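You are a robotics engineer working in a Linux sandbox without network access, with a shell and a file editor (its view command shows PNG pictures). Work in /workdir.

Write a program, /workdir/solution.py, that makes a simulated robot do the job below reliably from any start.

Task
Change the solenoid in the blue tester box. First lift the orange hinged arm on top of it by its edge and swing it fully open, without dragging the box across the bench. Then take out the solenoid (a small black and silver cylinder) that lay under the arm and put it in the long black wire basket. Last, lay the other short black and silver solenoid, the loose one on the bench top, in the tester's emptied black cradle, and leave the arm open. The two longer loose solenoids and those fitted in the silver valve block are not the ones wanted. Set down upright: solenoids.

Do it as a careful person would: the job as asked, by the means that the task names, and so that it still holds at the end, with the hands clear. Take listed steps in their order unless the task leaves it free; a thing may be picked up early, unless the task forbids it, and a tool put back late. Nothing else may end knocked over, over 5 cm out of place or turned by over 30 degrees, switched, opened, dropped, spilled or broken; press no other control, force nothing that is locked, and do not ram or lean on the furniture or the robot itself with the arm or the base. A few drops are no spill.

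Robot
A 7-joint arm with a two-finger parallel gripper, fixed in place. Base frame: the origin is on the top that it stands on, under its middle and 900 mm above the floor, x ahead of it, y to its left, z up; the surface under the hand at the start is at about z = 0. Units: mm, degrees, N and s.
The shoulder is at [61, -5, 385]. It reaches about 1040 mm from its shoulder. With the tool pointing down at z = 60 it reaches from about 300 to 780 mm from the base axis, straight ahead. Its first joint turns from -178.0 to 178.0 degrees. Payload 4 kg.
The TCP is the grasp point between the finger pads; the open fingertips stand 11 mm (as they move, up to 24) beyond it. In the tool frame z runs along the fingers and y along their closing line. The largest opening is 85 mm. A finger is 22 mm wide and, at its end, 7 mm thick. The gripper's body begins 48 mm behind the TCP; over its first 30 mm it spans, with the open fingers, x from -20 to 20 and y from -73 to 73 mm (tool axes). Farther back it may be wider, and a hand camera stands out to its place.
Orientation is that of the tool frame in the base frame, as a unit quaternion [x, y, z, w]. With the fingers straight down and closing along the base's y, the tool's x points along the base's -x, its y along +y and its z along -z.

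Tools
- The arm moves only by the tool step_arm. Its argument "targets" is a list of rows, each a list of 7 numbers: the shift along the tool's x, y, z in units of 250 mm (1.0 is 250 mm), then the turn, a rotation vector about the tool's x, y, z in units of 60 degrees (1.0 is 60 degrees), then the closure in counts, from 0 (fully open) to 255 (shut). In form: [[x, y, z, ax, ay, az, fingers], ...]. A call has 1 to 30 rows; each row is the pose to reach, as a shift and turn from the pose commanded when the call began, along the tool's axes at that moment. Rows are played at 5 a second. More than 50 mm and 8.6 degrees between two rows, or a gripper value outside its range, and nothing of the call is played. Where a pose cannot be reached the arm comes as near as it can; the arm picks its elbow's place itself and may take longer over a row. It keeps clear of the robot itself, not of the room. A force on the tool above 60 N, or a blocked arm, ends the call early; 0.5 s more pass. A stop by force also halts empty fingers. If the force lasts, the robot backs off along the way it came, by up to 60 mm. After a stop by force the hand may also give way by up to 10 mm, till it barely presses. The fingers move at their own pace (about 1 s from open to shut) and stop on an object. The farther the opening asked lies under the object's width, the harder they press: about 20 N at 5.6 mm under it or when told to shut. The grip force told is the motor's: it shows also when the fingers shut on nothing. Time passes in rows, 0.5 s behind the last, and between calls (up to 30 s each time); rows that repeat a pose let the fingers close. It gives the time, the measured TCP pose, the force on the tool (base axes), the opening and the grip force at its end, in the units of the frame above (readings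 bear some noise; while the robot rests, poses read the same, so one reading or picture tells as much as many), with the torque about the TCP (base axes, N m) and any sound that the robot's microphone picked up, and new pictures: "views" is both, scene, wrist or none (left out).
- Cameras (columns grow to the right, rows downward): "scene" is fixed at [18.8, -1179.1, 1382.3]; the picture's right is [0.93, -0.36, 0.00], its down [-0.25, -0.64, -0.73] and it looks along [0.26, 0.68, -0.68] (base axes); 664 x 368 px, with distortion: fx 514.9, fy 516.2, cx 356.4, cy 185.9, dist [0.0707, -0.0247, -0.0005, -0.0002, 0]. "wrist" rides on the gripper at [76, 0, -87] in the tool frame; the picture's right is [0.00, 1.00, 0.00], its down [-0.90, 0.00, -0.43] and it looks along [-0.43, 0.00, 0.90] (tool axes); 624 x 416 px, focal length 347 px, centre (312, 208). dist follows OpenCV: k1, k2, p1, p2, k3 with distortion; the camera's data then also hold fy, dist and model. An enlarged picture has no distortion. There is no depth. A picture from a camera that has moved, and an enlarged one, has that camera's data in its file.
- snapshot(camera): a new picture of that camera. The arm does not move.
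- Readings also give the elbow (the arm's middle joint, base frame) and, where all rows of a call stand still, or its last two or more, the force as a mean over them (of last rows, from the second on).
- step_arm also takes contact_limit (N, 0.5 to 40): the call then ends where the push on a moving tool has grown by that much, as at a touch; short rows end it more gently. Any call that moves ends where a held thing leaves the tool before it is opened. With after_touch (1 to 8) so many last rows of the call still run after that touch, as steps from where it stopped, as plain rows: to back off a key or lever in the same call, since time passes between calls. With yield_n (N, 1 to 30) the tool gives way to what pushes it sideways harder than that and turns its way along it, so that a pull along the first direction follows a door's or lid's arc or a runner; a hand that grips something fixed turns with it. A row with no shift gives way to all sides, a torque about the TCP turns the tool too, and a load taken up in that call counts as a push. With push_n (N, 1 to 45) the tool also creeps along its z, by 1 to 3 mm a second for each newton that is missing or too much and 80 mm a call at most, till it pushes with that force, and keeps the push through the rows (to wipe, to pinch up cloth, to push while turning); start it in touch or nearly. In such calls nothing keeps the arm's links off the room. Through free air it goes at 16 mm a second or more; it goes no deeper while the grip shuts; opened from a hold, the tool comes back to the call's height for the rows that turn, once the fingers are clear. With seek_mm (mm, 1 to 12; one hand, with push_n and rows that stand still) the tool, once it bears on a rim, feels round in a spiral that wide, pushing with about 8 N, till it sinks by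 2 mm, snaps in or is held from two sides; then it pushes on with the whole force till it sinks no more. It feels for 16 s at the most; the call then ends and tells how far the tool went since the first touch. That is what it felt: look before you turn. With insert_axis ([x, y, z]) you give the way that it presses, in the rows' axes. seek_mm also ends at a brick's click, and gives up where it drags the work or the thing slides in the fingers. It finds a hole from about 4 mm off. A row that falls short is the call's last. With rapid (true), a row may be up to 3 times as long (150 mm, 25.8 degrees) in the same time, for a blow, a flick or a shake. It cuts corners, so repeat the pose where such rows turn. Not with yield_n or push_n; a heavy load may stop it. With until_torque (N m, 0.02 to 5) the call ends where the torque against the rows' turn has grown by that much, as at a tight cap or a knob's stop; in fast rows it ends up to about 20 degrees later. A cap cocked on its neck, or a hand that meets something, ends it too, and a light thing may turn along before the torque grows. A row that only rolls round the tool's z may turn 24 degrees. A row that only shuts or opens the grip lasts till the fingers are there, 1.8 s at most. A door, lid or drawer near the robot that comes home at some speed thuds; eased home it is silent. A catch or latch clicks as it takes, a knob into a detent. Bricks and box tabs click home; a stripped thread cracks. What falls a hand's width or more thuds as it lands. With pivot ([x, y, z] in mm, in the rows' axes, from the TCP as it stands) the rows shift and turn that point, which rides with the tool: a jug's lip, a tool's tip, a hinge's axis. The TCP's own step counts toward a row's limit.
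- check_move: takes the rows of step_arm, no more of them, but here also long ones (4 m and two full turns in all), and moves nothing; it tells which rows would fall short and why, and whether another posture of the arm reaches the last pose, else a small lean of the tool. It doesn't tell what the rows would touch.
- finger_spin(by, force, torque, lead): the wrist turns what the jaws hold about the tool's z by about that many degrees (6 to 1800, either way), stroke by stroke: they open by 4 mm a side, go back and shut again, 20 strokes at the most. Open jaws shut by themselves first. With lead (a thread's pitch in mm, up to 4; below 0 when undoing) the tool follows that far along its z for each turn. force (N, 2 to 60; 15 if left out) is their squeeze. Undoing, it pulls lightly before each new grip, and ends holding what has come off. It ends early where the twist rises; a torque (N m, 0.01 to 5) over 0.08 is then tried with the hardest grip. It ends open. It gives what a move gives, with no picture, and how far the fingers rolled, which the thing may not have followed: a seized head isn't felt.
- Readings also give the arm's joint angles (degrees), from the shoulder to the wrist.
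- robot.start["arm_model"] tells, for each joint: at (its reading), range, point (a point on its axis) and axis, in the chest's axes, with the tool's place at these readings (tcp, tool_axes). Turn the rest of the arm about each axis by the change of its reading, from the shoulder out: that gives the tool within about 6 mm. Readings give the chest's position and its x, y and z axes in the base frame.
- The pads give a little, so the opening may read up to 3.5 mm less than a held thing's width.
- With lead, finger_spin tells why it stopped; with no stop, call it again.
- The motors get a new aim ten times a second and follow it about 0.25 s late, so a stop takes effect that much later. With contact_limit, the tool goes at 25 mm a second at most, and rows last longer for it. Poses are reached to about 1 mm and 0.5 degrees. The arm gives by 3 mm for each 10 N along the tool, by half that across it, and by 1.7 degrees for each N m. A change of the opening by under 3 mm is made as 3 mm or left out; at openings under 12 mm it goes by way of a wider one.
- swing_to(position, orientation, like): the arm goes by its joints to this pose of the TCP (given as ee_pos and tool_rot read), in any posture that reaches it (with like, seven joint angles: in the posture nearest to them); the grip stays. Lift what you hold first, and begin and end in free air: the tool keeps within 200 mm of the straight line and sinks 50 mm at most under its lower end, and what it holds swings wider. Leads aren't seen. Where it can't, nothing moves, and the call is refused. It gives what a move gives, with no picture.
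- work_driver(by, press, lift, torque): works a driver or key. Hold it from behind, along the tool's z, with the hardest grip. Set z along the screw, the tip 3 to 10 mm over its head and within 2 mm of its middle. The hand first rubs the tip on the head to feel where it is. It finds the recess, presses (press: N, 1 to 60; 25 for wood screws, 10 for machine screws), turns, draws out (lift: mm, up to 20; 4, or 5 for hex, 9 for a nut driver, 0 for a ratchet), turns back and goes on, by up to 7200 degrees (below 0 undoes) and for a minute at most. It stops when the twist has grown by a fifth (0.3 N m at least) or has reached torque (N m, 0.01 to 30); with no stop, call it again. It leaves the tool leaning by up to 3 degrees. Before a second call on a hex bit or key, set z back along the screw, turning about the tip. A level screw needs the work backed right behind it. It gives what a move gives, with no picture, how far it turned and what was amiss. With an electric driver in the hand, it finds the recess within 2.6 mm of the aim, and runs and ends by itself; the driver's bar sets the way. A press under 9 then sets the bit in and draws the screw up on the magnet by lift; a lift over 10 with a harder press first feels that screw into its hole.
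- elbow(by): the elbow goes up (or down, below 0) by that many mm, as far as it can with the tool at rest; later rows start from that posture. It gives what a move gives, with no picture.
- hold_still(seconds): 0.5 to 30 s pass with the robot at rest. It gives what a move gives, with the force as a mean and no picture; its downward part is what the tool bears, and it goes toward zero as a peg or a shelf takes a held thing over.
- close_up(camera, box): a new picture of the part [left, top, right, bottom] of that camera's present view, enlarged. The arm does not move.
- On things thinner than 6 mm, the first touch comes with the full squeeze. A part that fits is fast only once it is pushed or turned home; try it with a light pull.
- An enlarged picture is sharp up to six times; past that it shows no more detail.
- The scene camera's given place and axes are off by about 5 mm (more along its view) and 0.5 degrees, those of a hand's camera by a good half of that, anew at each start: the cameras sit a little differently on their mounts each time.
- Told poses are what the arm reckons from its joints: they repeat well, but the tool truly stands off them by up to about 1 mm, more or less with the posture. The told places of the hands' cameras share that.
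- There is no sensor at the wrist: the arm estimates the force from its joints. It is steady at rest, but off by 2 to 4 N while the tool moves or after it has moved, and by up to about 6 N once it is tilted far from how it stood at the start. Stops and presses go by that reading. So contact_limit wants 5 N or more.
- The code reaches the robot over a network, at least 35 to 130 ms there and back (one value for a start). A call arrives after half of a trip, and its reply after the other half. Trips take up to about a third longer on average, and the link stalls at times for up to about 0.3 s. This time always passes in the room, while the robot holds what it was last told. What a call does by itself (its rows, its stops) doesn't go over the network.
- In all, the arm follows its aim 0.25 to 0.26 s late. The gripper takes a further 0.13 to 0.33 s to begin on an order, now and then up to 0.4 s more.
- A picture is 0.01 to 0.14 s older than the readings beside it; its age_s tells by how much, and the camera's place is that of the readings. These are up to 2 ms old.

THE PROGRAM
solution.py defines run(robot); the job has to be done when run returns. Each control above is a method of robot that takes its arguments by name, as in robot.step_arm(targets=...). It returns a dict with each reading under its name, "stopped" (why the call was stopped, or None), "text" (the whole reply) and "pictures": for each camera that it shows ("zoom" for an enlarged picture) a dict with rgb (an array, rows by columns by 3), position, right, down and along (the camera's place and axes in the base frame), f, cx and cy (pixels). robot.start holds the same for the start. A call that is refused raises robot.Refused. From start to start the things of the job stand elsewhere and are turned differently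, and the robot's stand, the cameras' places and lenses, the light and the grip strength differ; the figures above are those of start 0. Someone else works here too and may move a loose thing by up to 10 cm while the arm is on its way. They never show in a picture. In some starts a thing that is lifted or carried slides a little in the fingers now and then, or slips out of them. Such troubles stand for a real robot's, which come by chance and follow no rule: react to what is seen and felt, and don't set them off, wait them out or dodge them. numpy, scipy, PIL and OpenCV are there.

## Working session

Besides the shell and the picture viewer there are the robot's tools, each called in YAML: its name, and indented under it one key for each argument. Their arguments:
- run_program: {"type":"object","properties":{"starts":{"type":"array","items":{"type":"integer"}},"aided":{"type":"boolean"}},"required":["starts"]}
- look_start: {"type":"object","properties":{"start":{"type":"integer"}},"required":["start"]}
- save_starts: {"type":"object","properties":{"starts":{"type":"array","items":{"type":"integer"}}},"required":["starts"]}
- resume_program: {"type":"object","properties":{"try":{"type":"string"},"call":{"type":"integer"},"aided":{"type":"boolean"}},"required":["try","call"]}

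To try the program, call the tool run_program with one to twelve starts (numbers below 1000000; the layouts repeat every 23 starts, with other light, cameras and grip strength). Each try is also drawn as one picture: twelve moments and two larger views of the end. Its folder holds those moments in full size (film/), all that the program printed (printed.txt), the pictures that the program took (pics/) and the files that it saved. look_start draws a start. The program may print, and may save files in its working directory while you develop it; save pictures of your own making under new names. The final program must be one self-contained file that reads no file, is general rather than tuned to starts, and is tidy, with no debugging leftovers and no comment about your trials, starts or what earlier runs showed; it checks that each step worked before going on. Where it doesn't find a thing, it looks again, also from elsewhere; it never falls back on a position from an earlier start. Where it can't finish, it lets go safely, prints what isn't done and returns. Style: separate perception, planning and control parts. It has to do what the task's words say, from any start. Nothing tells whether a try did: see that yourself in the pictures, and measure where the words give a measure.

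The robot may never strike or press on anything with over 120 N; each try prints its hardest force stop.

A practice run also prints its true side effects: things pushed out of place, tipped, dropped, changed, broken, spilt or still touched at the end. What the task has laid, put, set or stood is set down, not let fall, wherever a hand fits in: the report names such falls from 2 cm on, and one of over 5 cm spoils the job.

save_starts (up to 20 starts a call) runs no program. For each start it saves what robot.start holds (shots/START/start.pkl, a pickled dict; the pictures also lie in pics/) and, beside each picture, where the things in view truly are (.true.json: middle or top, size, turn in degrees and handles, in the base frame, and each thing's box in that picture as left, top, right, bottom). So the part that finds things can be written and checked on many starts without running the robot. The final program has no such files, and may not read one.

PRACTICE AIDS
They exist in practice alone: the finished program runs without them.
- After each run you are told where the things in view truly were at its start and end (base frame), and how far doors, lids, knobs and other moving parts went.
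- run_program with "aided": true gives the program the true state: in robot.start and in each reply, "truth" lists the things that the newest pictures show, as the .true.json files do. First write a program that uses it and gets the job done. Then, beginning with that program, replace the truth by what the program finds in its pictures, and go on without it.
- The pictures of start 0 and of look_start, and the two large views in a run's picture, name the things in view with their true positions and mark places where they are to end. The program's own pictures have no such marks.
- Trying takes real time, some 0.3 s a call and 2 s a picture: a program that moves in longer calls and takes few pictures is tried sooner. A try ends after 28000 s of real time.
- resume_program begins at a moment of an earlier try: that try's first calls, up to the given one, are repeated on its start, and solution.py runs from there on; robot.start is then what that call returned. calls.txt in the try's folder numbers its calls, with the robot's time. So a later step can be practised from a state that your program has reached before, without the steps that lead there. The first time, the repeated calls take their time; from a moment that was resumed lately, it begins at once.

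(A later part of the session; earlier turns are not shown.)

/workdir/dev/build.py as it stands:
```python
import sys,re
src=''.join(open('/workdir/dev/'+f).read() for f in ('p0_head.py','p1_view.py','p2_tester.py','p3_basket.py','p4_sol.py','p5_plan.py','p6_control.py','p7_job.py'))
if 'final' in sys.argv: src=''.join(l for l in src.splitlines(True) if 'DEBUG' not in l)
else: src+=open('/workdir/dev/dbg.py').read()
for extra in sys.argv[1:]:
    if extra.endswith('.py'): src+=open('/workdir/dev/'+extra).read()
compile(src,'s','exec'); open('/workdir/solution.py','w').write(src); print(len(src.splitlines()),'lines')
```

```bash
cd /workdir/dev; cat p6_control.py p7_job.py
```

```text
# ======================================================================================
# Control
# ======================================================================================

class Setback(Exception):
    """A step did not work, and may be tried again."""


class Dropped(Setback):
    """The held solenoid has left the fingers."""


class Blocked(Setback):
    """The hand met something on its way."""


class FellShort(Setback):
    """The arm did not get to a pose, with nothing in its way."""


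class Failure(Exception):
    """The job cannot be finished."""


class Arm:
    """Moves the robot and takes its pictures."""
    ROWS_PER_CALL, TOUCH = 20, 7.0

    def __init__(self, robot):
        self.robot, self.reading = robot, robot.start
        self.kinematics = Kinematics(robot.start)
        self.first_tool, self.first_view = self.tool, View(robot.start["pictures"]["wrist"])
        self.mount = self.tool.inverse() * self.first_view.camera
        self.camera_error = np.zeros(6)
        self.closure, self.held_width = 0, None

    @property
    def tool(self):
        return Pose(np.array(self.reading["ee_pos"], float), Rotation.from_quat(self.reading["tool_rot"]).as_matrix())

    @property
    def opening(self):
        return self.reading["grip_width"]

    # ---- moves ----

    def play(self, poses, **options):
        """One call of rows, given as poses in the base frame. Returns why it stopped, if it did."""
        here = self.tool
        rows = [[*(here.to_local(pose.p) / 250).tolist(),
                 *(Rotation.from_matrix(here.R.T @ pose.R).as_rotvec(degrees=True) / 60).tolist(), self.closure]
                for pose in poses + poses[-1:]]
        try:
            self.reading = self.robot.step_arm(targets=rows, views="none", **options)
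        except self.robot.Refused as refusal:
            raise FellShort(f"a move was refused ({refusal})") from refusal
        if self.reading["stopped"]: DEBUG('stop', self.reading["stopped"][:60], self.tool.p, self.reading["force"])
        self.check_hold()
        return self.reading["stopped"]

    def check_hold(self):
        if self.held_width is not None and ("left the tool" in (self.reading["stopped"] or "")
                                            or self.opening < self.held_width - 5):
            self.held_width = None
            raise Dropped("the solenoid slipped out of the fingers")

    def is_at(self, pose, mm, degrees):
        return is_near(self.tool, pose, mm, degrees)

    def move(self, waypoints, mm=35.0):
        """Through the waypoints to the last of them."""
        poses = in_steps(self.tool, waypoints, mm, 7.5)
        for first in range(0, len(poses), self.ROWS_PER_CALL):
            part = poses[first:first + self.ROWS_PER_CALL]
            stopped = self.play(part)
            if not stopped and not self.is_at(part[-1], 6, 3) and self.is_at(part[-1], 30, 10):
                DEBUG('lag', self.tool.p, part[-1].p, self.reading["joint angles"], self.reading["force"])
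                stopped = self.play(in_steps(self.tool, part[-1:], 10, 3))
            if stopped:
                raise Blocked("the hand met something")
            if not self.is_at(part[-1], 9, 4):
                DEBUG('short', self.tool.p, part[-1].p, self.reading["joint angles"], self.reading["force"])
                raise FellShort("the arm could not get there")

    def feel(self, waypoints, limit=TOUCH):
        """Slowly through the waypoints, stopping at a touch. Returns the way left to the last of them."""
        poses = in_steps(self.tool, waypoints, 5.0, 3.0)
        for first in range(0, len(poses), self.ROWS_PER_CALL):
            if self.play(poses[first:first + self.ROWS_PER_CALL], contact_limit=limit):
                break
        return float(np.linalg.norm(self.tool.p - waypoints[-1].p))

    def settle(self, goal):
        """Take out what a long move has left of its error."""
        if not self.is_at(goal, 1.0, 0.5):
            self.move([goal])

    def swing(self, goal):
        """By the joints into the planning posture, in free air."""
        joints = self.kinematics.joints(goal)
        if joints is None:
            raise FellShort("a pose is out of reach")
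        try:
            self.reading = self.robot.swing_to(position=goal.p.tolist(), like=joints.tolist(),
                                               orientation=Rotation.from_matrix(goal.R).as_quat().tolist())
        except self.robot.Refused as refusal:
            raise FellShort(f"a swing was refused ({refusal})") from refusal
        self.check_hold()
        if self.reading["stopped"]:
            raise Blocked("the hand met something")

    def unwind(self):
        """Back into the planning posture; high and close to the base, where the hand has room to swing out."""
        self.rise(TRAVEL_HEIGHT)
        home = self.kinematics.home(self.tool)
        with contextlib.suppress(FellShort):
            self.move([Pose(home.p, self.tool.R)])
        self.swing(home)

    def travel(self, goal):
        """To a pose, by way of the travel height unless it is close by."""
        if self.is_at(goal, 1.0, 0.5):
            return
        if self.is_at(goal.at_height(self.tool.p[2]), 25, 20):
            self.move([goal])
        else:
            if self.reading["joint angles"][5] < 0:
                self.unwind()
            try:
                self.move(self.kinematics.route(self.tool, goal))
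            except FellShort:
                self.unwind()
                self.move(self.kinematics.route(self.tool, goal))
        self.settle(goal)

    def rise(self, z, mm=25.0):
        self.move([self.kinematics.raised(self.tool, z)], mm)

    # ---- fingers ----

    def set_opening(self, opening):
        self.held_width, self.closure = None, Hand.counts(opening)
        for _ in range(3):
            if abs(self.opening - opening) > 2.5:
                self.play([self.tool] * 3)

    def grip(self, width):
        """Close on something of this width, and check that it is there."""
        self.closure = Hand.counts(width - 10)
        self.play([self.tool] * 7)
        DEBUG('grip', self.opening, self.reading["grasp_force"])
        if not width - 4 < self.opening < width + 2.5:
            raise Setback(f"the fingers closed to {self.opening:.0f} mm instead of {width:.0f}")
        self.held_width = self.opening

    # ---- pictures ----

    def as_view(self, camera, picture):
        if camera == "scene":
            return View(picture)
        return View(picture, self.camera_error, [self.tool.to_world(corners(box)) for box in Hand.fingers(self.opening)])

    def look(self, camera):
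        return self.as_view(camera, self.robot.snapshot(camera=camera)["pictures"][camera])

    def close_up(self, camera, point, radius):
        """An enlarged view that shows `radius` mm round a point."""
        view = View(self.robot.start["pictures"][camera])
        if camera == "wrist":
            point = self.first_tool.to_world(self.tool.to_local(point))
        half = np.clip(radius * view.pixels_per_mm(point) / view.size[1], 1 / 12, 1 / 2) * view.size
        middle = np.clip(view.project(point), half, view.size - half)
        box = np.round([*(middle - half), *(middle + half)]).astype(int).tolist()
        return self.as_view(camera, self.robot.close_up(camera=camera, box=box)["pictures"]["zoom"])


# ======================================================================================
# The job
# ======================================================================================

class Finder:
    """Takes the cameras to where things can be seen, and keeps the workplace up to date."""

    def __init__(self, arm, place):
        self.arm, self.place = arm, place

    def wide_views(self):
        """The fixed camera's view, then both cameras' from a row of high poses."""
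        yield self.arm.look("scene")
        for pose in self.place.survey_poses():
            self.arm.travel(pose)
            yield self.arm.look("wrist")
            yield self.arm.look("scene")

    # ---- the tester ----

    def measure_tester(self):
        plate_middle = Tester.arm_points([0, Tester.ARM_LENGTH / 2, Tester.ARM_HALF_THICKNESS], 0)
        for view in self.wide_views():
            rough = find_tester(view)
            if rough is None:
                continue
            self.arm.swing(self.place.overview(rough.to_world(plate_middle)))
            rough = find_tester(self.arm.look("wrist")) or rough
            point, pictures = rough.to_world(plate_middle), []
            for pose in self.place.calibration_poses(point):
                self.arm.move([pose])
                pictures.append(self.arm.close_up("wrist", point, 70).picture)
            tester, error, misfit = calibrate_on_tester(pictures, rough)
            DEBUG('tester', tester.p[:2], tester.yaw, error, misfit)
            if misfit < 0.6:
                self.place.tester, self.arm.camera_error = tester, error
                return
        raise Failure("the tester was not found")

    def views_of_tester(self):
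        for pose in (self.place.view_of(self.place.tester.p, self.arm.mount), self.place.overview(self.place.tester.p)):
            self.arm.travel(pose)
            yield self.arm.look("wrist")

    def opening_angle(self):
        """Of the orange arm, seen from above. The tester is followed if it has been shifted."""
        for view in self.views_of_tester():
            tester = refit_tester(view, self.place.tester, half_hidden=True) or self.place.tester
            angle, overlap = arm_angle(view, tester)
            DEBUG('arm', angle, overlap)
            if overlap > 0.55:
                self.place.tester = tester
                return angle
        raise Failure("the tester's orange arm is no longer to be seen")

    def arm_is_at(self, angle):
        """From beside the orange arm: is it where it was seen from above?"""
        seen, overlap = arm_angle(self.arm.look("wrist"), self.place.tester)
        DEBUG('arm beside', seen, overlap)
        return abs(seen - angle) < 10 and overlap > 0.6

    def follow_cradle(self):
        """Take up any shift of the open tester, seen from where the hand is or, if that hides it, from above."""
        for view in itertools.chain([self.arm.look("wrist")], self.views_of_tester()):
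            tester = refit_tester(view, self.place.tester)
            if tester is not None:
                self.place.tester = tester
                return
        raise Failure("the tester's cradle is no longer to be seen")

    # ---- the basket ----

    def measure_basket(self):
        known, near = [self.place.basket] if self.place.basket else [], self.place.tester.p
        for guess in itertools.chain(known, (guess for view in self.wide_views() for guess in guess_baskets(view, near))):
            for _ in range(2):
                pose = self.place.view_of_basket(self.place.near_end_first(guess), self.arm.mount)
                if pose is None:
                    break
                self.arm.travel(pose)
                view = self.arm.look("wrist")
                basket = next(filter(None, (fit_basket(view, each) for each in [guess] + guess_baskets(view, guess.p))), None)
                if basket is None:
                    break
                if np.linalg.norm(basket.p - guess.p) < 50:
                    self.place.basket = self.place.near_end_first(basket)
                    return
                guess = basket
        raise Failure("the wire basket was not found")

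    def basket_is_in_place(self):
        """From just above the basket: is it where it was measured? Takes up what error there is."""
        seen = refit_basket(self.arm.look("wrist"), self.place.basket, self.arm.tool.p)
        self.place.basket = seen or self.place.basket
        return seen is not None

    # ---- the solenoids ----

    def matcher_at(self, point, radius):
        return SolenoidMatcher(self.arm.close_up("wrist", point, radius), point)

    def search(self, camera, kind, point, radius):
        """A likely sighting within `radius` of a point, from where the camera stands; None if there is none."""
        view = self.arm.close_up(camera, self.place.resting(point), radius + 38)
        seen = search_solenoid(view, kind, self.place.resting(disc(point, radius, 3)))
        if seen: DEBUG('fit', camera, kind.name[:3], radius, seen.pose.p, seen.pose.yaw, pitch_of(seen.pose), roll_of(seen.pose), seen.score)
        if seen is None or seen.score < Sighting.LIKELY:
            return None
        if self.place.in_basket(seen.pose.p):
            return seen if kind is OLD else None
        return None if seen.is_the_other_kind() else seen

    def best_places(self, camera, kind, points, radius):
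        """Where close-ups round these points show something like this solenoid, best first."""
        found = []
        for seen in filter(None, (self.search(camera, kind, point, radius) for point in points)):
            found.append(seen)
            if seen.score > Sighting.SURE + 3:
                break
        return [seen.pose.p for seen in best_of(found, 2)]

    def likely_places(self, kind, hint):
        """Places worth a close look: first at and round the hint, if there is one, then all over the bench."""
        if hint is not None:
            yield hint
            for pose, middle, radius in self.place.search_views(hint, self.arm.mount):
                self.arm.travel(pose)
                view = self.arm.look("wrist")
                tiles = [tile for tile in disc(middle, radius, 70) if shows_black(view, self.place.resting(disc(tile, 60, 3)))]
                yield from self.best_places("wrist", kind, tiles, 50)
        for view in self.wide_views():
            yield from self.best_places("wrist" if view.hand else "scene", kind, small_things(view, Solenoid.RADIUS), 24)

    def inspect(self, kind, point):
        """A sighting near a point, from above and, if it may be rolled and can be seen so, from both sides; or None."""
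        above = self.place.view_of(point, self.arm.mount)
        if above is None or not self.place.arm.reaches(above):
            return None
        self.arm.travel(above)
        seen = self.search("wrist", kind, point, 35)
        if seen is None or seen.plainly_upright or self.place.in_basket(seen.pose.p):
            return seen
        matchers = []
        for pose in self.place.side_views(seen.pose):
            self.arm.travel(pose)
            matchers.append(self.matcher_at(seen.pose.to_world(kind.middle), 50))
        if matchers:
            seen = seen.triangulated(matchers)
            DEBUG('sides', len(matchers), seen.pose.p, seen.pose.yaw, pitch_of(seen.pose), roll_of(seen.pose), seen.score)
        return seen if seen.score > Sighting.LIKELY else None

    def locate(self, kind, hint):
        for point in self.likely_places(kind, hint):
            seen = self.inspect(kind, point)
            if seen is not None:
                return seen
        raise Failure(f"the {kind.name} was not found")

    def confirm(self, seen):
        """The sighting made more exact by a look from just above, if the solenoid is still there."""
        matcher = self.matcher_at(seen.pose.to_world(seen.kind.middle), 45)
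        now = replace(seen, matchers=(matcher,)).refined(0.9).refined(0.4)
        DEBUG('confirm', now.pose.p, now.pose.yaw, pitch_of(now.pose), roll_of(now.pose), now.score)
        if now.score < Sighting.LIKELY - 4 or not is_near(now.pose, seen.pose, 8, 25):
            raise Setback(f"the {seen.kind.name} is no longer where it was")
        now = replace(now, matchers=(*seen.matchers, matcher)).refined(0.6).refined(0.4)
        DEBUG('  joint', now.pose.p, now.pose.yaw, pitch_of(now.pose), roll_of(now.pose), now.score)
        return now.settled_on(self.place.resting(now.pose.to_world(seen.kind.middle))[2] - Solenoid.RADIUS)

    def in_hand(self, kind, held):
        """The solenoid's pose in the tool frame: `held` itself unless the hand camera shows that it has slid."""
        expected = self.arm.tool * held
        seen = Sighting(kind, expected, 0.0, (self.matcher_at(expected.to_world(kind.middle), 40),))
        seen = seen.refined(0.9, (1, 2.5, 3, 3, 5, 8)).refined(0.4)
        rolled = seen.roll_fitted()
        DEBUG('in hand', expected.to_local(seen.pose.p), Rotation.from_matrix(expected.R.T @ seen.pose.R).as_rotvec(degrees=True), seen.score, 'rolled', angle_between(rolled.pose.R, expected.R), rolled.score)
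        seen = rolled if rolled.score > seen.score + 3 else seen
        if seen.score < Sighting.SURE or is_near(seen.pose, expected, 3.5, 9):
            return held
        return self.arm.tool.inverse() * seen.pose


class Job:
    ATTEMPTS, UPRIGHT = 16, 14.0

    def __init__(self, robot):
        self.arm = Arm(robot)
        self.place = Workplace(self.arm.kinematics)
        self.finder = Finder(self.arm, self.place)
        self.last_seen = {OLD: None, NEW: None}
        self.taken, self.grasp, self.missed, self.fallen = None, None, [], False
        self.basket_in_doubt, self.basket_surveys = True, 0
        self.shortcomings = []
        self.steps = [("open the orange arm", self.open_tester),
                      ("put the old solenoid in the basket", self.remove_old),
                      ("lay the new solenoid in the cradle", self.fit_new),
                      ("leave the orange arm open", self.open_tester)]

    def run(self):
        try:
            while self.steps:
                self.persist(self.steps[0][1])
                self.steps.pop(0)
        except Failure as failure:
            print(f"Stopped, because {failure}.")
        finally:
            self.withdraw()
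        left = self.shortcomings + [name for name, _ in self.steps]
        print(f"Not done: {'; '.join(left)}." if left else
              "Done: the old solenoid is in the basket, the new one in the cradle, and the orange arm is open.")

    def persist(self, step):
        """Repeat a step, which looks and then acts, until its look finds the work done."""
        trouble = "a step had no effect"
        for _ in range(self.ATTEMPTS):
            try:
                self.put_back()
                if step():
                    return
            except Setback as setback:
                trouble = str(setback)
                print(f"Trying again: {trouble}.")
                DEBUG('SETBACK', trouble)
        raise Failure(trouble)

    # ---- the steps: each returns True once it sees that its work is done ----

    def open_tester(self):
        if self.place.tester is None:
            self.finder.measure_tester()
        angle = self.finder.opening_angle()
        if angle > Tester.ARM_OPEN - 8:
            return True
        angle = angle if angle > 10 else 0.0
        path = self.place.plan_opening(angle)
        if path is None:
            raise Failure("the orange arm is out of reach")
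        self.arm.set_opening(Fork.OPENING)
        self.arm.travel(path[0].moved(UP * 40))
        try:
            if not self.finder.arm_is_at(angle):
                raise Setback("the orange arm is no longer where it was")
            self.arm.move(path[:1], 20)
            if self.arm.feel(path[1:2]) > 4:
                self.arm.move(path[:1], 10)
                raise Blocked("the fingers did not get round the orange arm's edge")
            self.arm.move(path[2:], 5.5)
        finally:
            self.arm.rise(self.arm.tool.p[2] + 70)
            self.arm.set_opening(Hand.WIDEST)
        return False

    def remove_old(self):
        if self.basket_in_doubt:
            self.finder.measure_basket()
            self.basket_in_doubt, self.basket_surveys = False, self.basket_surveys + 1
        seen = self.look_for(OLD)
        upright = tilt_of(seen.pose) < self.UPRIGHT
        if upright and self.place.in_cradle(OLD, seen.pose):
            grasp = self.place.plan_grasp_for_basket(OLD, seen.pose)
            if grasp is None:
                raise Failure("the basket is out of reach")
            self.pick(seen, grasp)
            self.set_in_basket(OLD)
            return False
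        if not self.place.in_basket(seen.pose.p):
            self.bring_to_cradle(seen)
        elif upright and not self.fallen:
            return True
        elif len(self.missed) > 1 or self.place.plan_grasp_for_cradle(OLD, seen.pose, self.missed) is None:
            self.shortcomings.append("set the old solenoid down upright (it fell into the basket, out of the hand's reach)")
            return True
        elif upright:
            self.set_down_afresh(seen)
        else:
            self.bring_to_cradle(seen)
        return False

    def fit_new(self):
        seen = self.look_for(NEW)
        if tilt_of(seen.pose) >= self.UPRIGHT or not self.place.in_cradle(NEW, seen.pose):
            self.bring_to_cradle(seen)
        elif self.fallen:
            self.set_down_afresh(seen)
        else:
            return True
        return False

    # ---- handling a solenoid ----

    def look_for(self, kind):
        self.arm.rise(TRAVEL_HEIGHT)
        self.arm.set_opening(Hand.WIDEST)
        hint = self.last_seen[kind]
        seen = self.finder.locate(kind, self.place.tester.p if hint is None and kind is OLD else hint)
        self.last_seen[kind] = seen.pose.p
        return seen

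    @contextlib.contextmanager
    def carrying(self):
        """Note where the solenoid leaves the hand, and whether it is let go or slips."""
        self.fallen = False
        try:
            yield
        except Dropped:
            self.fallen = True
            raise
        finally:
            if self.arm.held_width is None:
                self.last_seen[self.taken] = (self.arm.tool * self.grasp.held).p

    def pick(self, seen, grasp):
        """Take hold, after a last look from just above, and lift."""
        self.arm.set_opening(grasp.grip.opening)
        self.arm.travel(self.place.above(grasp.tool))
        self.grasp = grasp.following(seen.pose, self.finder.confirm(seen).pose)
        above = self.place.above(self.grasp.tool)
        try:
            self.arm.move([above], 20)
            if self.arm.feel([self.grasp.tool]) > 3:
                raise Blocked(f"the fingers met something beside the {seen.kind.name}")
            self.arm.grip(grasp.grip.width)
        except Setback:
            self.missed.append(self.grasp.tool)
            self.let_go(above)
            raise
        self.taken, self.missed = seen.kind, []
        with self.carrying():
            self.arm.move([above], 12)

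    def let_go(self, way_out):
        self.arm.set_opening(self.grasp.grip.opening)
        self.arm.move([way_out], 15)

    def take(self, seen):
        grasp = self.place.plan_grasp_for_cradle(seen.kind, seen.pose, self.missed)
        if grasp is None:
            raise Failure(f"the {seen.kind.name} lies where the hand cannot take it")
        self.pick(seen, grasp)

    def set_down_afresh(self, seen):
        """For a solenoid that has fallen into its place."""
        self.take(seen)
        self.put_back()

    def bring_to_cradle(self, seen):
        """Lay the solenoid in the cradle, as nearly upright as one hold allows."""
        kind = seen.kind
        self.take(seen)
        with self.carrying():
            self.arm.travel(self.laying_pose().moved(UP * 90))
            self.finder.follow_cradle()
            self.grasp = replace(self.grasp, held=self.finder.in_hand(kind, self.grasp.held))
            tool = self.laying_pose()
            self.arm.travel(self.place.above(tool))
            self.arm.move([tool.moved(UP * 22)], 20)
            short = self.arm.feel([tool.moved(-UP)])
            DEBUG('cradle short', short, roll_of(tool * self.grasp.held), self.arm.reading["force"])
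            if short > (8 if abs(roll_of(tool * self.grasp.held)) < 50 else 15):
                self.arm.move([self.place.above(tool)], 15)
                raise Blocked(f"the {kind.name} met something above the cradle")
            self.arm.set_opening(self.grasp.grip.opening)
        self.let_go(self.place.above(tool))

    def laying_pose(self):
        tool = self.place.plan_laying(self.grasp.grip, self.grasp.held)[1]
        if tool is None:
            raise Setback("there is no way into the cradle with this hold")
        return tool

    def set_in_basket(self, kind):
        with self.carrying():
            for offset in (0, 2.5, -2.5):
                plan = self.go_over_basket(kind).moved(self.place.basket.R[:, 1] * offset)
                try:
                    self.arm.move(plan.path[:1], 15)
                    short = self.arm.feel(plan.path[1:])
                    DEBUG('basket short', short, plan.gap, self.arm.reading["force"])
                    if short < 3 or plan.gap + short < 15:
                        self.arm.set_opening(self.grasp.grip.opening)
                        return
                finally:
                    self.arm.move([self.arm.tool] + [pose for pose in plan.path[1::-1] if pose.p[2] > self.arm.tool.p[2]], 15)
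        raise Blocked("the hand found no way down into the basket")

    def go_over_basket(self, kind):
        """Bring the held solenoid just above the rim; returns the way down, fitted to what is seen there."""
        for _ in range(3):
            grasp, planned_for = self.grasp, self.place.basket
            self.arm.travel(grasp.set_down.path[0])
            if not self.finder.basket_is_in_place() and self.basket_surveys < 3:
                self.basket_in_doubt = True
                raise Setback("the basket is no longer where it was")
            held, shift = self.finder.in_hand(kind, grasp.held), self.place.basket.p - planned_for.p
            if held is grasp.held and np.linalg.norm(shift) < 4:
                self.grasp = replace(grasp, set_down=grasp.set_down.moved(shift))
                return self.grasp.set_down
            plan = self.place.plan_set_down(kind, grasp.grip, held)
            if plan is None or abs(roll_of(plan.path[-1] * held)) > 9 or plan.gap > grasp.set_down.gap + 6:
                raise Setback(f"the {kind.name} cannot be set down upright with this hold")
            self.grasp = replace(grasp, held=held, set_down=plan)
        raise Setback("the basket or the hold looks different each time")

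    # ---- leaving things safe ----

    def put_back(self):
        """Set a solenoid that is still held down where it was taken."""
        if self.arm.held_width is not None:
            above = self.place.above(self.grasp.tool)
            with self.carrying():
                self.arm.travel(above)
                self.arm.feel([self.grasp.tool])
                self.arm.set_opening(self.grasp.grip.opening)
            self.let_go(above)

    def withdraw(self):
        with contextlib.suppress(Setback):
            self.put_back()
        with contextlib.suppress(Setback):
            self.arm.rise(TRAVEL_HEIGHT + 50)


def run(robot):
    Job(robot).run()
```

```bash
cd /workdir/dev; export OMP_NUM_THREADS=1 OPENBLAS_NUM_THREADS=1; python build.py; cat t13.py t37.py t38.py dbg.py s.sh; cat o1.txt o2.txt
```

```text
1986 lines
import pickle,time,warnings,sys
DEBUG=lambda *a: None
exec(''.join(open('/workdir/dev/'+f).read() for f in ('p0_head.py','p1_view.py','p2_tester.py','p3_basket.py','p4_sol.py','p5_plan.py')))
import json
np.set_printoptions(suppress=True,linewidth=200,precision=1)
LAY={0:(802,-19,173),1:(868,-75,-57),2:(920,-75,-38),3:(952,-55,149),4:(916,-106,-30),5:(875,51,-42),6:(916,-198,-75),7:(890,-99,-25),8:(969,-99,-46),17:(969,-99,-46),9:(914,-107,147),10:(851,-83,130),11:(880,-60,-61),12:(833,-171,-59),13:(914,-174,-30),14:(875,-109,104),15:(875,-100,120),16:(898,-28,-46),18:(956,-143,-35),19:(871,-94,-83),20:(819,-160,122),21:(870,-45,137),22:(779,474,-171)}
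def setup(s):
    d=pickle.load(open(f'/workdir/shots/{s}/start.pkl','rb')); K=Kinematics(d)
    T={t['name']:t for t in json.load(open(f'/workdir/shots/{s}/pics/000_scene.true.json'))['things']}
    t=T['tester cradle']; W=Workplace(K); W.tester=Pose.flat(*t['top'][:2],t['yaw']); B=Pose.flat(*LAY[s%23])
    W.basket=B if B.R[:,1]@W.tester.R[:,1]>0 else B.turned(UP,180)
    tool=Pose(np.array(d['ee_pos']),Rotation.from_quat(d['tool_rot']).as_matrix()); mount=tool.inverse()*View(d['pictures']['wrist']).camera
    return K,W,T,mount
if __name__=='__main__':
    K,W,T,mount=setup(4)
    o,way,sweep=plan_opening(W.tester)
    ns={}; exec(open('lib0.py').read()+open('kin0.py').read(),ns)
    u,v=W.tester.R[:,0],W.tester.R[:,1]; hinge=W.tester.to_world([30,65,113]); Z=UP
    def pose(al,th,d=11,gap=0,g=40):
        al,th=np.radians([al,th]); z=np.sin(th)*v-np.cos(th)*Z; n=np.cos(th)*v+np.sin(th)*Z
        E=hinge-78*(np.cos(al)*v-np.sin(al)*Z)-3*(np.sin(al)*v+np.cos(al)*Z)
        R=ns['rot'](n,22*np.sign(np.cross(z,-u)@n))@ns['frame'](z,u)
        return E+z*d-R[:,2]*ns['ext'](g)+n*(g/2-gap),R
    for k,al in ((0,0),(26,103)):
        p,R=pose(al,np.interp(al,[0,40,106],[30,30,-5])); print(p-sweep[k].p,angle_between(R,sweep[k].R),K.joints(sweep[k]))
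    print(Hand.fingertip(51),ns['ext'](51))
    for lean in (0,20):
        for side in (1,-1):
            S=W.tester*Pose(np.array([11,0,91.]),np.eye(3)); t=S*Grip.by_ends(OLD).held(side,lean).inverse(); print(side,lean,np.linalg.det(t.R).round(),W.tester.R.T@t.R[:,0],W.tester.R.T@t.R[:,2],W.tester.to_local(t.p),W.admits(t,Grip.by_ends(OLD)))
from t13 import *
import t13
mode=sys.argv[1]; N=int(sys.argv[2]); rg=np.random.default_rng(1); res=[]; t0=time.time(); tm=0
for i in range(N):
    s=int(rg.integers(23)); K,W,T,mount=setup(s); W.basket=W.near_end_first(W.basket)
    while True:
        yaw,roll=rg.uniform(-180,180),rg.uniform(-108,108)
        if mode=='top': F=W.tester; xy=rg.uniform([-100,-70],[100,45]); z=87
        if mode=='side': F=W.tester; xy=rg.uniform([-170,-140],[170,100]); z=12
        if mode=='basket': F=W.basket; xy=rg.uniform([-150,-35],[-40,35]); z=16.5; yaw=rg.normal(0,25)
        P=Pose.flat(*xy,yaw,z).turned(X,roll)
        ax=P.to_world(lattice(np.linspace(-28,5,8),[0],[0])); ring=np.vstack([ax+P.R[:,1]*0+12*heading(yaw+90)*k for k in (-1,1)]+[P.to_world([[23,0,0]])])
        if mode=='side' and ((np.abs(ring[:,0])<110)&(np.abs(ring[:,1])<83)).any(): continue
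        if mode=='basket' and ((np.abs(ring[:,0])>178)|(np.abs(ring[:,1])>46)).any(): continue
        if mode=='top':
            if any(((np.abs(ring[:,0])>a)&(np.abs(ring[:,0])<b)&(ring[:,1]>c)&(ring[:,1]<d)).any() for (a,b),(c,d) in (((79,91),(14,26)),((45,55),(50,80)))): continue
            z=87
            for x,y,_ in ax:
                if abs(x)<55 and abs(y)<35: z=max(z,91)
                dy=max(abs(abs(y)-18)-3,0)
                if abs(x)<50 and dy<12: z=max(z,87+np.sqrt(144-dy*dy))
            P=P.at_height(z)
        break
    t=time.time(); g=W.plan_grasp_for_cradle(OLD,F*P,[]); tm=max(tm,time.time()-t)
    res.append(None if g is None else (int(g.grip.width),int(g.grip.play)))
    if g is None or mode=='basket': print(s,P.p.round(),round(yaw),round(roll),res[-1])
import collections; print(collections.Counter(res),round(time.time()-t0),'max',round(tm,1))
from t13 import *
import t13
for s in range(int(sys.argv[1]),23,2):
    K,W,T,mount=setup(s); W.basket=W.near_end_first(W.basket); t0=time.time()
    O=W.tester*Pose.flat(11,0,0,91); r=[]
    for grip in (Grip.by_ends(OLD,8),Grip.by_ends(OLD,5),Grip.by_block(OLD)):
        p=W.plan_set_down(OLD,grip,grip.held(-1,0),any_roll=True); r.append(p and (round(p.gap,1),round(p.pitch),round(p.lean)))
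    g=W.plan_grasp_for_basket(OLD,O)
    L=T['lock-up solenoid']; N=Pose.flat(*L['centre'][:2],L['yaw'],12); h=W.plan_grasp_for_cradle(NEW,N,[]); c,lay=W.plan_laying(h.grip,h.held)
    print(s,str(r).replace('np.float64',''),W.admits(g.tool,g.grip),'new depth',round(Hand.fingertip(h.grip.width)-h.grip.hold),K.to_polar(h.tool)[3:].round(),round(c),round(time.time()-t0))


import pickle as _pk, time as _tm
_L=[]; _T={}
def _f(a):
    if isinstance(a,(float,np.floating)): return f'{a:.2f}' if abs(a)<10 else f'{a:.1f}'
    if isinstance(a,(np.ndarray,list)): return '['+' '.join(f'{x:.1f}' for x in np.ravel(a))+']'
    return str(a)
def DEBUG(*a):
    s=' '.join(_f(x) for x in a); _L.append(dict(msg=s)); open('debug.txt','a').write(s+'\n')
class _Spy:
    def __init__(s,r): s._r=r; s.start=r.start; s.Refused=r.Refused; s.n=0; s.keep('start',{},r.start)
    def keep(s,name,kw,o):
        _L.append(dict(name=name,n=s.n,kw=kw,o={k:v for k,v in o.items() if k!='pictures'},pics={k:{kk:(cv2.imencode('.png',vv)[1] if kk=='rgb' else vv) for kk,vv in p.items()} for k,p in (o.get('pictures') or {}).items()}))
        for t in o.get('truth') or []:
            if t['name'] in('spare solenoid','lock-up solenoid'):
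                c=np.array(t['centre']); old=_T.get(t['name'])
                if old is None or np.linalg.norm(old[0]-c)>1.5 or abs(old[1]-t['tilt'])>2: DEBUG('   truth',t['name'][:5],c,t['yaw'],'tilt',t['tilt'],t['foot_top_z']); _T[t['name']]=(c,t['tilt'])
    def __getattr__(s,name):
        def f(**kw):
            o=getattr(s._r,name)(**kw); s.n+=1
            if name in('snapshot','close_up'): DEBUG(f'  #{s.n} t={o.get("time_s")}',name,kw['camera'])
            s.keep(name,kw,o); return o
        return f
_run=run
def run(robot):
    try: _run(_Spy(robot))
    finally: _pk.dump(_L,open('log.pkl','wb'))
#!/bin/bash
# brief log of runs
for d in /workdir/runs/$1*; do echo "== $(basename $d)"; grep -E "${2:-^(  joint|in hand|cradle short|basket short|SETBACK|stop|lag|short|sides|set-down|grip )}" $d/debug.txt | cut -c1-120; done
1 [-58.  26.  87.] -92 58 None
7 [-79.   3.  87.] -86 -17 None
16 [-39.  45.  96.] 146 -104 None
4 [21. 23. 99.] -86 75 None
18 [-87.  41.  87.] -121 -103 None
Counter({(51, 14): 73, (35, 14): 15, (24, 14): 6, None: 5, (24, 28): 1}) 86 max 2.2
10 [-46. -13.  16.] 11 -77 (35, 14)
11 [-90. -33.  16.] 1 -20 None
19 [-117.   -3.   16.] 1 62 None
12 [-121.   18.   16.] -7 -64 None
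11 [-70.   3.  16.] -11 100 (35, 14)
11 [-93. -27.  16.] -28 102 None
10 [-146.    2.   16.] -41 90 None
17 [-56.   7.  16.] -2 31 None
7 [-67. -25.  16.] 15 2 (35, 14)
19 [-129.   21.   16.] -13 62 None
11 [-54.  -2.  16.] -8 78 (35, 14)
1 [-71.  23.  16.] 5 31 (35, 14)
10 [-53.  11.  16.] 19 71 (35, 14)
4 [-115.   13.   16.] 22 -27 None
12 [-104.  -28.   16.] -3 -51 None
9 [-78.  -5.  16.] 22 49 None
7 [-90. -21.  16.] -38 -34 None
14 [-142.  -17.   16.] -5 -53 None
3 [-104.   12.   16.] -26 -27 None
16 [-70.  -9.  16.] 15 73 (35, 14)
13 [-119.  -13.   16.] -13 -64 None
8 [-65.  20.  16.] -4 102 None
16 [-95. -30.  16.] -27 41 None
13 [-94.  20.  16.] -11 -79 None
20 [-44.  -7.  16.] -15 -76 (35, 14)
17 [-69. -22.  16.] -10 -81 None
21 [-43.   9.  16.] 22 -24 (35, 14)
5 [-106.   31.   16.] 17 -41 None
0 [-79.  -8.  16.] 3 -30 (35, 14)
22 [-127.   28.   16.] 4 -12 None
18 [-57.   7.  16.] -19 -51 None
6 [-136.  -19.   16.] 28 -5 None
3 [-55.  16.  16.] -27 23 None
8 [-92.   8.  16.] -6 59 None
21 [-71. -16.  16.] -3 -77 (35, 14)
4 [-129.    3.   16.] -29 -70 None
22 [-76.  24.  16.] 11 64 (35, 14)
22 [-110.  -28.   16.] -28 -82 None
0 [-139.   17.   16.] -15 -46 None
5 [-103.   13.   16.] -8 -101 None
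Counter({None: 28, (35, 14): 12}) 89 max 2.9
```

```bash
cd /workdir/dev; cat p1_view.py p2_tester.py p3_basket.py
```

```text
# ======================================================================================
# Perception
# ======================================================================================

class View:
    """A picture with its camera. `error` corrects the told camera pose (shift, rotation vector)."""

    def __init__(self, picture, error=np.zeros(6), hand=None):
        self.picture, self.hand = picture, hand
        self.rgb = picture["rgb"]
        told = np.column_stack([picture["right"], picture["down"], picture["along"]])
        self.camera = (Pose(np.array(picture["position"], float), told)
                       * Pose(error[:3], Rotation.from_rotvec(error[3:], degrees=True).as_matrix()))
        self.focal = np.array([picture["f"], picture.get("fy", picture["f"])])
        self.centre = np.array([picture["cx"], picture["cy"]]) - 0.5
        self.distortion = np.array(picture.get("dist", np.zeros(5)), float)
        self.size = np.array(self.rgb.shape[1::-1])

    def project(self, points):
        local = self.camera.to_local(points)
        xy = np.clip(local[..., :2] / np.maximum(local[..., 2:], 1.0), -1.3, 1.3)
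        if self.distortion.any():
            k1, k2, p1, p2, k3 = self.distortion
            x, y = xy[..., 0], xy[..., 1]
            r2 = x * x + y * y
            gain = 1 + r2 * (k1 + r2 * (k2 + r2 * k3))
            xy = np.stack([x * gain + 2 * p1 * x * y + p2 * (r2 + 2 * x * x),
                           y * gain + p1 * (r2 + 2 * y * y) + 2 * p2 * x * y], -1)
        return xy * self.focal + self.centre

    def on_level(self, pixel, z):
        """Where the ray through a pixel meets the level plane at height z."""
        xy = ((np.asarray(pixel, float) - self.centre) / self.focal).reshape(1, 1, 2)
        ray = self.camera.R @ np.append(cv2.undistortPoints(xy, np.eye(3), self.distortion).ravel(), 1.0)
        return self.camera.p + ray * (z - self.camera.p[2]) / min(ray[2], -1e-3)

    def pixels_per_mm(self, point):
        return self.focal[0] / max(self.camera.to_local(point)[2], 1.0)

    def free_mask(self):
        """1 where the picture shows the room, 0 where the robot's own hand may be in the way."""
        mask = np.ones(self.rgb.shape[:2], np.uint8)
        for corners in self.hand or ():
            if self.camera.to_local(corners)[:, 2].min() > 10:
                cv2.fillConvexPoly(mask, cv2.convexHull(self.project(corners).astype(np.int32)), 0)
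        return mask.astype(np.float32)

    def brightness(self):
        """Log brightness, so that differences are contrasts; NaN where the hand is in the way."""
        return np.where(self.free_mask() > 0, np.log(self.rgb.astype(np.float32).mean(2) + 12), np.float32("nan"))


def sample(image, pixels, outside=0.0):
    """Interpolated image values at pixel positions of any shape."""
    flat = np.asarray(pixels, np.float32).reshape(-1, 2)
    count = len(flat)
    padded = np.zeros((-(-count // 1024) * 1024, 2), np.float32)
    padded[:count] = flat
    values = cv2.remap(image, padded.reshape(-1, 1024, 2), None, cv2.INTER_LINEAR,
                       borderMode=cv2.BORDER_CONSTANT, borderValue=(outside,) * 4)
    return values.reshape((-1,) + image.shape[2:])[:count].reshape(np.shape(pixels)[:-1] + image.shape[2:])


def blur(image, sigma):
    return cv2.GaussianBlur(image, (0, 0), max(sigma, 0.3))


def ramp(value, low, high):
    return np.clip((value - low) / (high - low), 0, 1).astype(np.float32)


def place_flat(points, poses):
    """Model points (n, 3) carried to each of the level poses (m, [x, y, yaw]): (m, n, 3)."""
    cos, sin = np.cos(np.radians(poses[:, 2:3])), np.sin(np.radians(poses[:, 2:3]))
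    x, y, z = points.T
    return np.stack([poses[:, :1] + cos * x - sin * y, poses[:, 1:2] + sin * x + cos * y,
                     np.broadcast_to(z, (len(poses), len(z)))], -1)


def climb(score, start, steps, rounds):
    """Pattern search for the highest score; `score` takes a batch of parameter rows."""
    best, steps = np.array(start, float), np.array(steps, float)
    moves = lattice(*[(0, -1, 1) if step else (0,) for step in steps])
    for _ in range(rounds):
        for _ in range(8):
            scores = score(best + moves * steps)
            choice = int(np.argmax(scores))
            if choice == 0:
                break
            best = best + moves[choice] * steps
        steps = steps / 2
    return best, float(scores.max())


def evolve(score, start, spread, rounds, count=60):
    """Cross-entropy search for the highest score, for many coupled parameters; `score` takes a batch of rows."""
    random = np.random.default_rng(0)
    best = mean = np.array(start, float)
    covariance = np.diag(np.square(spread))
    for _ in range(rounds):
        rows = np.vstack([best, random.multivariate_normal(mean, covariance, count)])
        scores = score(rows)
        elite = rows[np.argsort(-scores)[:count // 6]]
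        covariance = 0.45 * covariance + 0.4 * (elite - mean).T @ (elite - mean) / len(elite)
        best, mean = elite[0], elite.mean(0)
    return best, float(scores.max())


def distinct_peaks(rows, scores, spacing, count):
    """The best-scoring parameter rows, no two of them within `spacing` in every parameter."""
    peaks, scores = [], np.array(scores, float)
    while len(peaks) < count and np.isfinite(scores).any():
        peaks.append(rows[np.argmax(scores)])
        scores[(np.abs(rows - peaks[-1]) < spacing).all(1)] = -np.inf
    return peaks


# ---- the tester -----------------------------------------------------------------------

def orange_map(view):
    red, green, blue = blur(view.rgb.astype(np.float32), 0.7).transpose(2, 0, 1)
    return (ramp((red - blue) / (red + blue + 20), 0.16, 0.26) * ramp((red - green) / (red + green + 20), 0.07, 0.12)
            * ramp((green - blue) / (red + 20), 0.04, 0.10))


def blue_map(view):
    red, _, blue = blur(view.rgb.astype(np.float32), 1.0).transpose(2, 0, 1)
    return ramp((blue - red) / (blue + red + 20), 0.06, 0.14)


def rectangle_outline(half_x, half_y, z, step):
    along_x = np.linspace(-half_x, half_x, int(2 * half_x / step) + 1)
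    along_y = np.linspace(-half_y, half_y, int(2 * half_y / step) + 1)
    return np.vstack([lattice(along_x, (-half_y, half_y), [z]), lattice((-half_x, half_x), along_y, [z])])


def find_tester(view):
    """Rough pose of the tester, as a shut orange plate on a blue box; None if it is not seen."""
    orange, blue = orange_map(view), blue_map(view)
    painted = np.maximum(orange, blue)
    plate = Tester.arm_points(lattice(np.linspace(-40, 40, 7), np.linspace(8, 73, 6), [3]), 0)
    rim = rectangle_outline(Tester.HALF_LENGTH - 7, Tester.HALF_DEPTH - 7, Tester.TOP, 12)
    beyond = [rectangle_outline(Tester.HALF_LENGTH + 10, Tester.HALF_DEPTH + 10, z, 12) for z in (0, Tester.TOP)]

    def score(poses):
        seen = lambda image, points: sample(image, view.project(place_flat(points, poses)))
        spill = np.minimum(seen(blue, beyond[0]), seen(blue, beyond[1])).mean(1)
        return (seen(orange, plate).mean(1) + seen(painted, rim).mean(1) + seen(blue, rim).mean(1)) / 3 - spill

    best, best_score = None, 0.62
    count, _, stats, middles = cv2.connectedComponentsWithStats((orange > 0.5).astype(np.uint8))
    for index in range(1, count):
        middle = view.on_level(middles[index], Tester.HINGE[2])
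        if not 1200 < stats[index, cv2.CC_STAT_AREA] / view.pixels_per_mm(middle) ** 2 < 14000:
            continue
        guesses = np.array([[*(middle - plate[:, 1].mean() * heading(yaw + 90))[:2], yaw] for yaw in range(0, 360, 5)])
        found, value = climb(score, guesses[np.argmax(score(guesses))], (4, 4, 3), 3)
        if value > best_score:
            best, best_score = Pose.flat(*found), value
    return best


def arm_edges(view, tester, angle):
    """The side and free edges of the orange arm that form its outline in a view: (start, end) pairs."""
    eye = tester.to_local(view.camera.p)
    half, length, thick = np.array([Tester.ARM_HALF_WIDTH, Tester.ARM_LENGTH, Tester.ARM_HALF_THICKNESS]) - Tester.ARM_BEVEL
    edges = []
    for start, end, outward in (((-half, 14), (-half, length - 4), (-1, 0)), ((half, 14), (half, length - 4), (1, 0)),
                                ((-half + 4, length), (-16, length), (0, 1)), ((16, length), (half - 4, length), (0, 1))):
        origin, tip = Tester.arm_points([(*start, 0), (*np.add(start, outward), 0)], angle)
        level = -thick if (eye - origin) @ (tip - origin) > 0 else thick
        edges.append(Tester.arm_points([(*start, level), (*end, level)], angle))
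    return edges


def trace_arm(view, tester, reach):
    """Pixels on the outline of the shut arm, sought within `reach` mm of where it is expected."""
    red, _, blue = blur(view.rgb.astype(np.float32), 0.8).transpose(2, 0, 1)
    warmth, orange = red - blue, orange_map(view)
    middle = view.project(tester.to_world(Tester.arm_points([0, Tester.ARM_LENGTH / 2, 0], 0)))
    scale = view.pixels_per_mm(tester.to_world(Tester.HINGE))
    offsets = np.arange(-reach * scale, reach * scale, 0.25)
    traced = []
    for edge in arm_edges(view, tester, 0):
        ends = view.project(tester.to_world(edge))
        normal = unit([ends[1, 1] - ends[0, 1], ends[0, 0] - ends[1, 0]])
        normal *= np.sign(normal @ (ends[0] - middle))
        pixels = []
        for foot in np.linspace(*ends, 14):
            line = foot + offsets[:, None] * normal
            inside = np.flatnonzero(sample(orange, line) > 0.5)
            if not len(inside) or not 16 <= inside[-1] < len(offsets) - 16:
                continue
            near = slice(inside[-1] - 16, inside[-1] + 17)
            profile = sample(warmth, line[near], np.nan)
            if np.isfinite(profile).all():
                pixels.append(line[near][np.flatnonzero(profile >= (profile[:6].mean() + profile[-6:].mean()) / 2)[-1]])
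        if len(pixels) >= 5:
            traced.append((edge, np.array(pixels)))
    return traced


def calibrate_on_tester(pictures, tester):
    """The tester's exact pose and the hand camera's mounting error, from views of the shut arm.

    Returns (pose, error, mean misfit in mm)."""
    state = np.array([*tester.p[:2], tester.yaw, 0, 0, 0, 0, 0, 0])
    expected_error = np.array([3, 3, 5, 0.35, 0.35, 0.35])
    misfit = np.inf
    for reach in (12, 5, 3):
        traces = [trace_arm(View(picture, state[3:]), Pose.flat(*state[:3]), reach) for picture in pictures]
        if sum(len(trace) >= 3 for trace in traces) < 2:
            return tester, np.zeros(6), np.inf

        def residuals(change):
            values, gaps = state + change, []
            pose = Pose.flat(*values[:3])
            for picture, trace in zip(pictures, traces):
                view = View(picture, values[3:])
                for edge, pixels in trace:
                    start, end = view.project(pose.to_world(edge))
                    gaps.append((pixels - start) @ unit([end[1] - start[1], start[0] - end[0]])
                                / view.pixels_per_mm(pose.to_world(edge[0])))
            return np.concatenate(gaps + [values[3:] / expected_error * 0.8])

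        fit = least_squares(residuals, np.zeros(9), loss="soft_l1", f_scale=0.4)
        state, misfit = state + fit.x, float(np.abs(fit.fun[:-6]).mean())
    return Pose.flat(*state[:3]), state[3:], misfit


def arm_angle(view, tester):
    """The arm's opening angle that best explains the orange in a view, and how well (0 to 1)."""
    orange = orange_map(view) > 0.5
    free = view.free_mask() > 0
    slab = lambda margin, angle: tester.to_world(Tester.arm_points(lattice(
        (-Tester.ARM_HALF_WIDTH - margin, Tester.ARM_HALF_WIDTH + margin), (3, Tester.ARM_LENGTH + margin), (-3, 3)), angle))

    def outline(points):
        mask = np.zeros(orange.shape, np.uint8)
        cv2.fillConvexPoly(mask, cv2.convexHull(np.round(view.project(points)).astype(np.int32)), 1)
        return (mask > 0) & free

    orange &= outline(np.vstack([slab(10, angle) for angle in range(-10, 120, 10)]))
    angles = np.arange(-9.0, Tester.ARM_OPEN + 4)
    overlaps = [(mask & orange).sum() / max((mask | orange).sum(), 1) for mask in (outline(slab(0, a)) for a in angles)]
    return float(angles[np.argmax(overlaps)]), float(max(overlaps))


def refit_tester(view, tester, half_hidden=False):
    """The tester's pose from the outline of the cradle's black base on the blue top; None if that is not near.

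    The given pose, which is more exact, stands unless the tester has been shifted."""
    red, _, blue = view.rgb.astype(np.float32).transpose(2, 0, 1)
    painted = blue_map(view) > 0.5
    if not painted.any():
        return None
    tint = np.clip((blue - red) / np.median((blue - red)[painted]), 0, 1.2)
    tint = np.where((view.free_mask() > 0) & (orange_map(view) < 0.5), tint, np.float32("nan"))
    scale = view.pixels_per_mm(tester.to_world(UP * Tester.CRADLE_FLOOR))
    half_x, half_y = Tester.BASE_HALF_LENGTH, Tester.BASE_HALF_DEPTH
    sides = [(lattice([sign * half_x], np.linspace(-30, 30, 16), [0]), sign * X) for sign in (-1, 1)]
    sides += [(lattice(np.linspace(-48, 48, 16), [sign * half_y], [0]), sign * Y) for sign in (-1, 1)]
    eye = tester.to_local(view.camera.p)
    edge = np.vstack([points + UP * (Tester.TOP if (eye - points[0]) @ outward > 0 else Tester.CRADLE_FLOOR)
                      for points, outward in sides])
    outward = np.repeat([outward for _, outward in sides], 16, 0)
    rows = lattice(range(-110, 111, 5), range(-110, 111, 5), range(-30, 31, 6)) + [*tester.p[:2], tester.yaw]
    for gap in (6, 3, 1.5):
        image = blur(tint, 0.3 * gap * scale)
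        seen = lambda points, poses: sample(image, view.project(place_flat(points, poses)), np.nan)
        score = lambda poses: np.nan_to_num(seen(edge + gap * outward, poses) - seen(edge - gap * outward, poses)).mean(1)
        row, value = climb(score, rows[np.argmax(score(rows))], np.full(3, 0.4 * gap), 2)
        rows = row[None]
    DEBUG('refit', tester.to_local(Pose.flat(*row).p)[:2], row[2] - tester.yaw, value)
    if value < (0.22 if half_hidden else 0.4):
        return None
    return tester if is_near(Pose.flat(*row), tester, 2, 1.5) else Pose.flat(*row)


# ---- the basket -----------------------------------------------------------------------

def basket_frame(count):
    """The twelve frame wires: points along each (12, count, 3) and its two faces' normals (12, 2, 3)."""
    half = np.array([Basket.HALF_LENGTH, Basket.HALF_WIDTH, (Basket.RIM - Basket.FLOOR_RING) / 2])
    middle = UP * (Basket.RIM + Basket.FLOOR_RING) / 2
    wires, normals = [], []
    for along, (first, second) in enumerate(((1, 2), (0, 2), (0, 1))):
        for one, other in itertools.product((-1, 1), repeat=2):
            pair = np.array([np.eye(3)[first] * one, np.eye(3)[second] * other])
            steps = np.linspace(-0.85, 0.85, count)[:, None] * np.eye(3)[along]
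            wires.append(middle + half * (pair.sum(0) + steps))
            normals.append(pair)
    return np.array(wires), np.array(normals)


def on_outline(view, wires, normals, poses):
    """For each level pose, which of the wires lie on the basket's outline: (m, 12)."""
    to_eye = view.camera.p - place_flat(wires.mean(1), poses)
    facing = [(place_flat(normals[:, k], poses * [0, 0, 1]) * to_eye).sum(-1) > 0 for k in (0, 1)]
    return facing[0] != facing[1]


def mesh_map(view):
    """Near 1 where the picture is filled with fine pattern, 0 where it is plain, NaN behind the hand."""
    light = np.log(view.rgb.astype(np.float32).mean(2) + 25)
    grain = blur(np.abs(blur(light, 0.5) - blur(light, 1.6)), 1.0)
    grain = cv2.medianBlur(np.clip(grain * 2500, 1, 255).astype(np.uint8), 11).astype(np.float32)
    mesh = ramp(np.log(grain / np.percentile(grain, 35)), 0.5, 1.5) * (1 - blue_map(view))
    return np.where(view.free_mask() > 0, mesh, np.float32("nan"))


def guess_baskets(view, near):
    """Rough poses of dark, finely patterned boxes of the basket's size in the arm's reach; best and nearest first."""
    places = lattice(np.arange(-1200, 1201, 25), np.arange(-1200, 1201, 25), [Basket.RIM / 2])
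    mesh = mesh_map(view)
    distance = np.hypot(places[:, 0], places[:, 1])
    places = places[(distance > 400) & (distance < 1150) & (sample(blur(np.nan_to_num(mesh), 5), view.project(places)) > 0.3)]
    if not len(places):
        return []
    light = blur(view.brightness(), 3 * np.median([view.pixels_per_mm(place) for place in places]))
    wires, normals = basket_frame(6)
    inner, outer = (wires + gap * normals.sum(1)[:, None] for gap in (-10, 14))
    volume = lattice(np.linspace(-160, 160, 8), (-25, 25), (25, 70, 115))

    def score(poses):
        seen = lambda image, points: sample(image, view.project(place_flat(points.reshape(-1, 3), poses)),
                                            np.nan).reshape((len(poses),) + points.shape[:-1])
        darker = np.clip(seen(light, outer) - seen(light, inner), -0.4, 0.4)
        per_wire = np.nan_to_num(seen(mesh, inner) - seen(mesh, outer) + darker, nan=0.2).mean(2)
        share = on_outline(view, wires, normals, poses) * np.repeat([2.0, 1.0, 1.0], 4)
        return (per_wire * share).sum(1) / share.sum(1) + np.nan_to_num(seen(mesh, volume), nan=0.5).mean(1)

    grid = [np.column_stack([places[:, :2], np.full(len(places), yaw)]) for yaw in range(0, 180, 9)]
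    peaks = distinct_peaks(np.vstack(grid), np.concatenate([score(poses) for poses in grid]), (60, 60, 20), 8)
    rows, scores = map(np.array, zip(*(climb(score, peak, (10, 10, 4), 3) for peak in peaks)))
    merits = np.where(scores > 1.0, scores - np.linalg.norm(rows[:, :2] - near[:2], axis=1) / 1500, -np.inf)
    return [Pose.flat(*row) for row in distinct_peaks(rows, merits, (150, 150, 180), 2)]


def frame_wires(view, light, pose, half_gap, half_length, reach):
    """Shift along the pose's y, and strength, of the best fit of the four frame wires that run along its x."""
    shifts = np.arange(-reach - 8, reach + 8.1, 0.5)
    energy = np.zeros(len(shifts))
    for (z, weight), side in itertools.product(((Basket.RIM, 1.0), (Basket.FLOOR_RING, 0.7)), (-1, 1)):
        points = lattice(side * half_gap + shifts, np.linspace(-half_length, half_length, 120), [z])[:, [1, 0, 2]]
        steps = np.gradient(sample(light, view.project(pose.to_world(points)), np.nan).reshape(len(shifts), 3, 40), axis=0)
        energy += weight * np.sqrt(np.abs(np.nansum(steps, 2) / np.isfinite(steps).sum(2).clip(20))).mean(1)
    strength = np.convolve(energy, np.where(np.abs(np.arange(-8, 8.1, 0.5)) <= 3, 1 / 13, -0.5 / 20), "valid")
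    return shifts[16 + np.argmax(strength)], strength.max()


def fit_basket(view, guess):
    """The basket's exact pose from its frame wires, seen from above; None if they are not there."""
    light, pose = view.brightness(), guess
    for yaws, reach in ((np.arange(-8, 8.1, 0.8), 25), (np.arange(-0.8, 0.9, 0.2), 4)):
        turned = [Pose.flat(*pose.p[:2], pose.yaw + yaw) for yaw in yaws]
        fits = [frame_wires(view, light, each, Basket.HALF_WIDTH, 160, reach) for each in turned]
        pose, (across, sides) = max(zip(turned, fits), key=lambda pair: pair[1][1])
        pose = pose.moved(pose.R[:, 1] * across)
        along, ends = frame_wires(view, light, pose.turned(UP, -90), Basket.HALF_LENGTH, 36, 90)
        pose = pose.moved(pose.R[:, 0] * along)
    DEBUG('basket fit', pose.p, pose.yaw, sides, ends)
    return pose if sides > 0.7 and ends > 0.3 else None


def refit_basket(view, basket, hand):
    """The basket's pose, corrected from a close view of the frame round the hand; None if the frame is not there."""
    light, beside_hand = view.brightness(), basket.moved(basket.R[:, 0] * basket.to_local(hand)[0])
    across, sides = frame_wires(view, light, beside_hand, Basket.HALF_WIDTH, 80, 7)
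    along, ends = frame_wires(view, light, basket.turned(UP, -90), Basket.HALF_LENGTH, 36, 100)
    DEBUG('rim', across, sides, along, ends)
    if sides < 0.45 or abs(across) > 6.5:
        return None
    return basket.moved(basket.R @ [along if ends > 0.4 else 0, across, 0])
```

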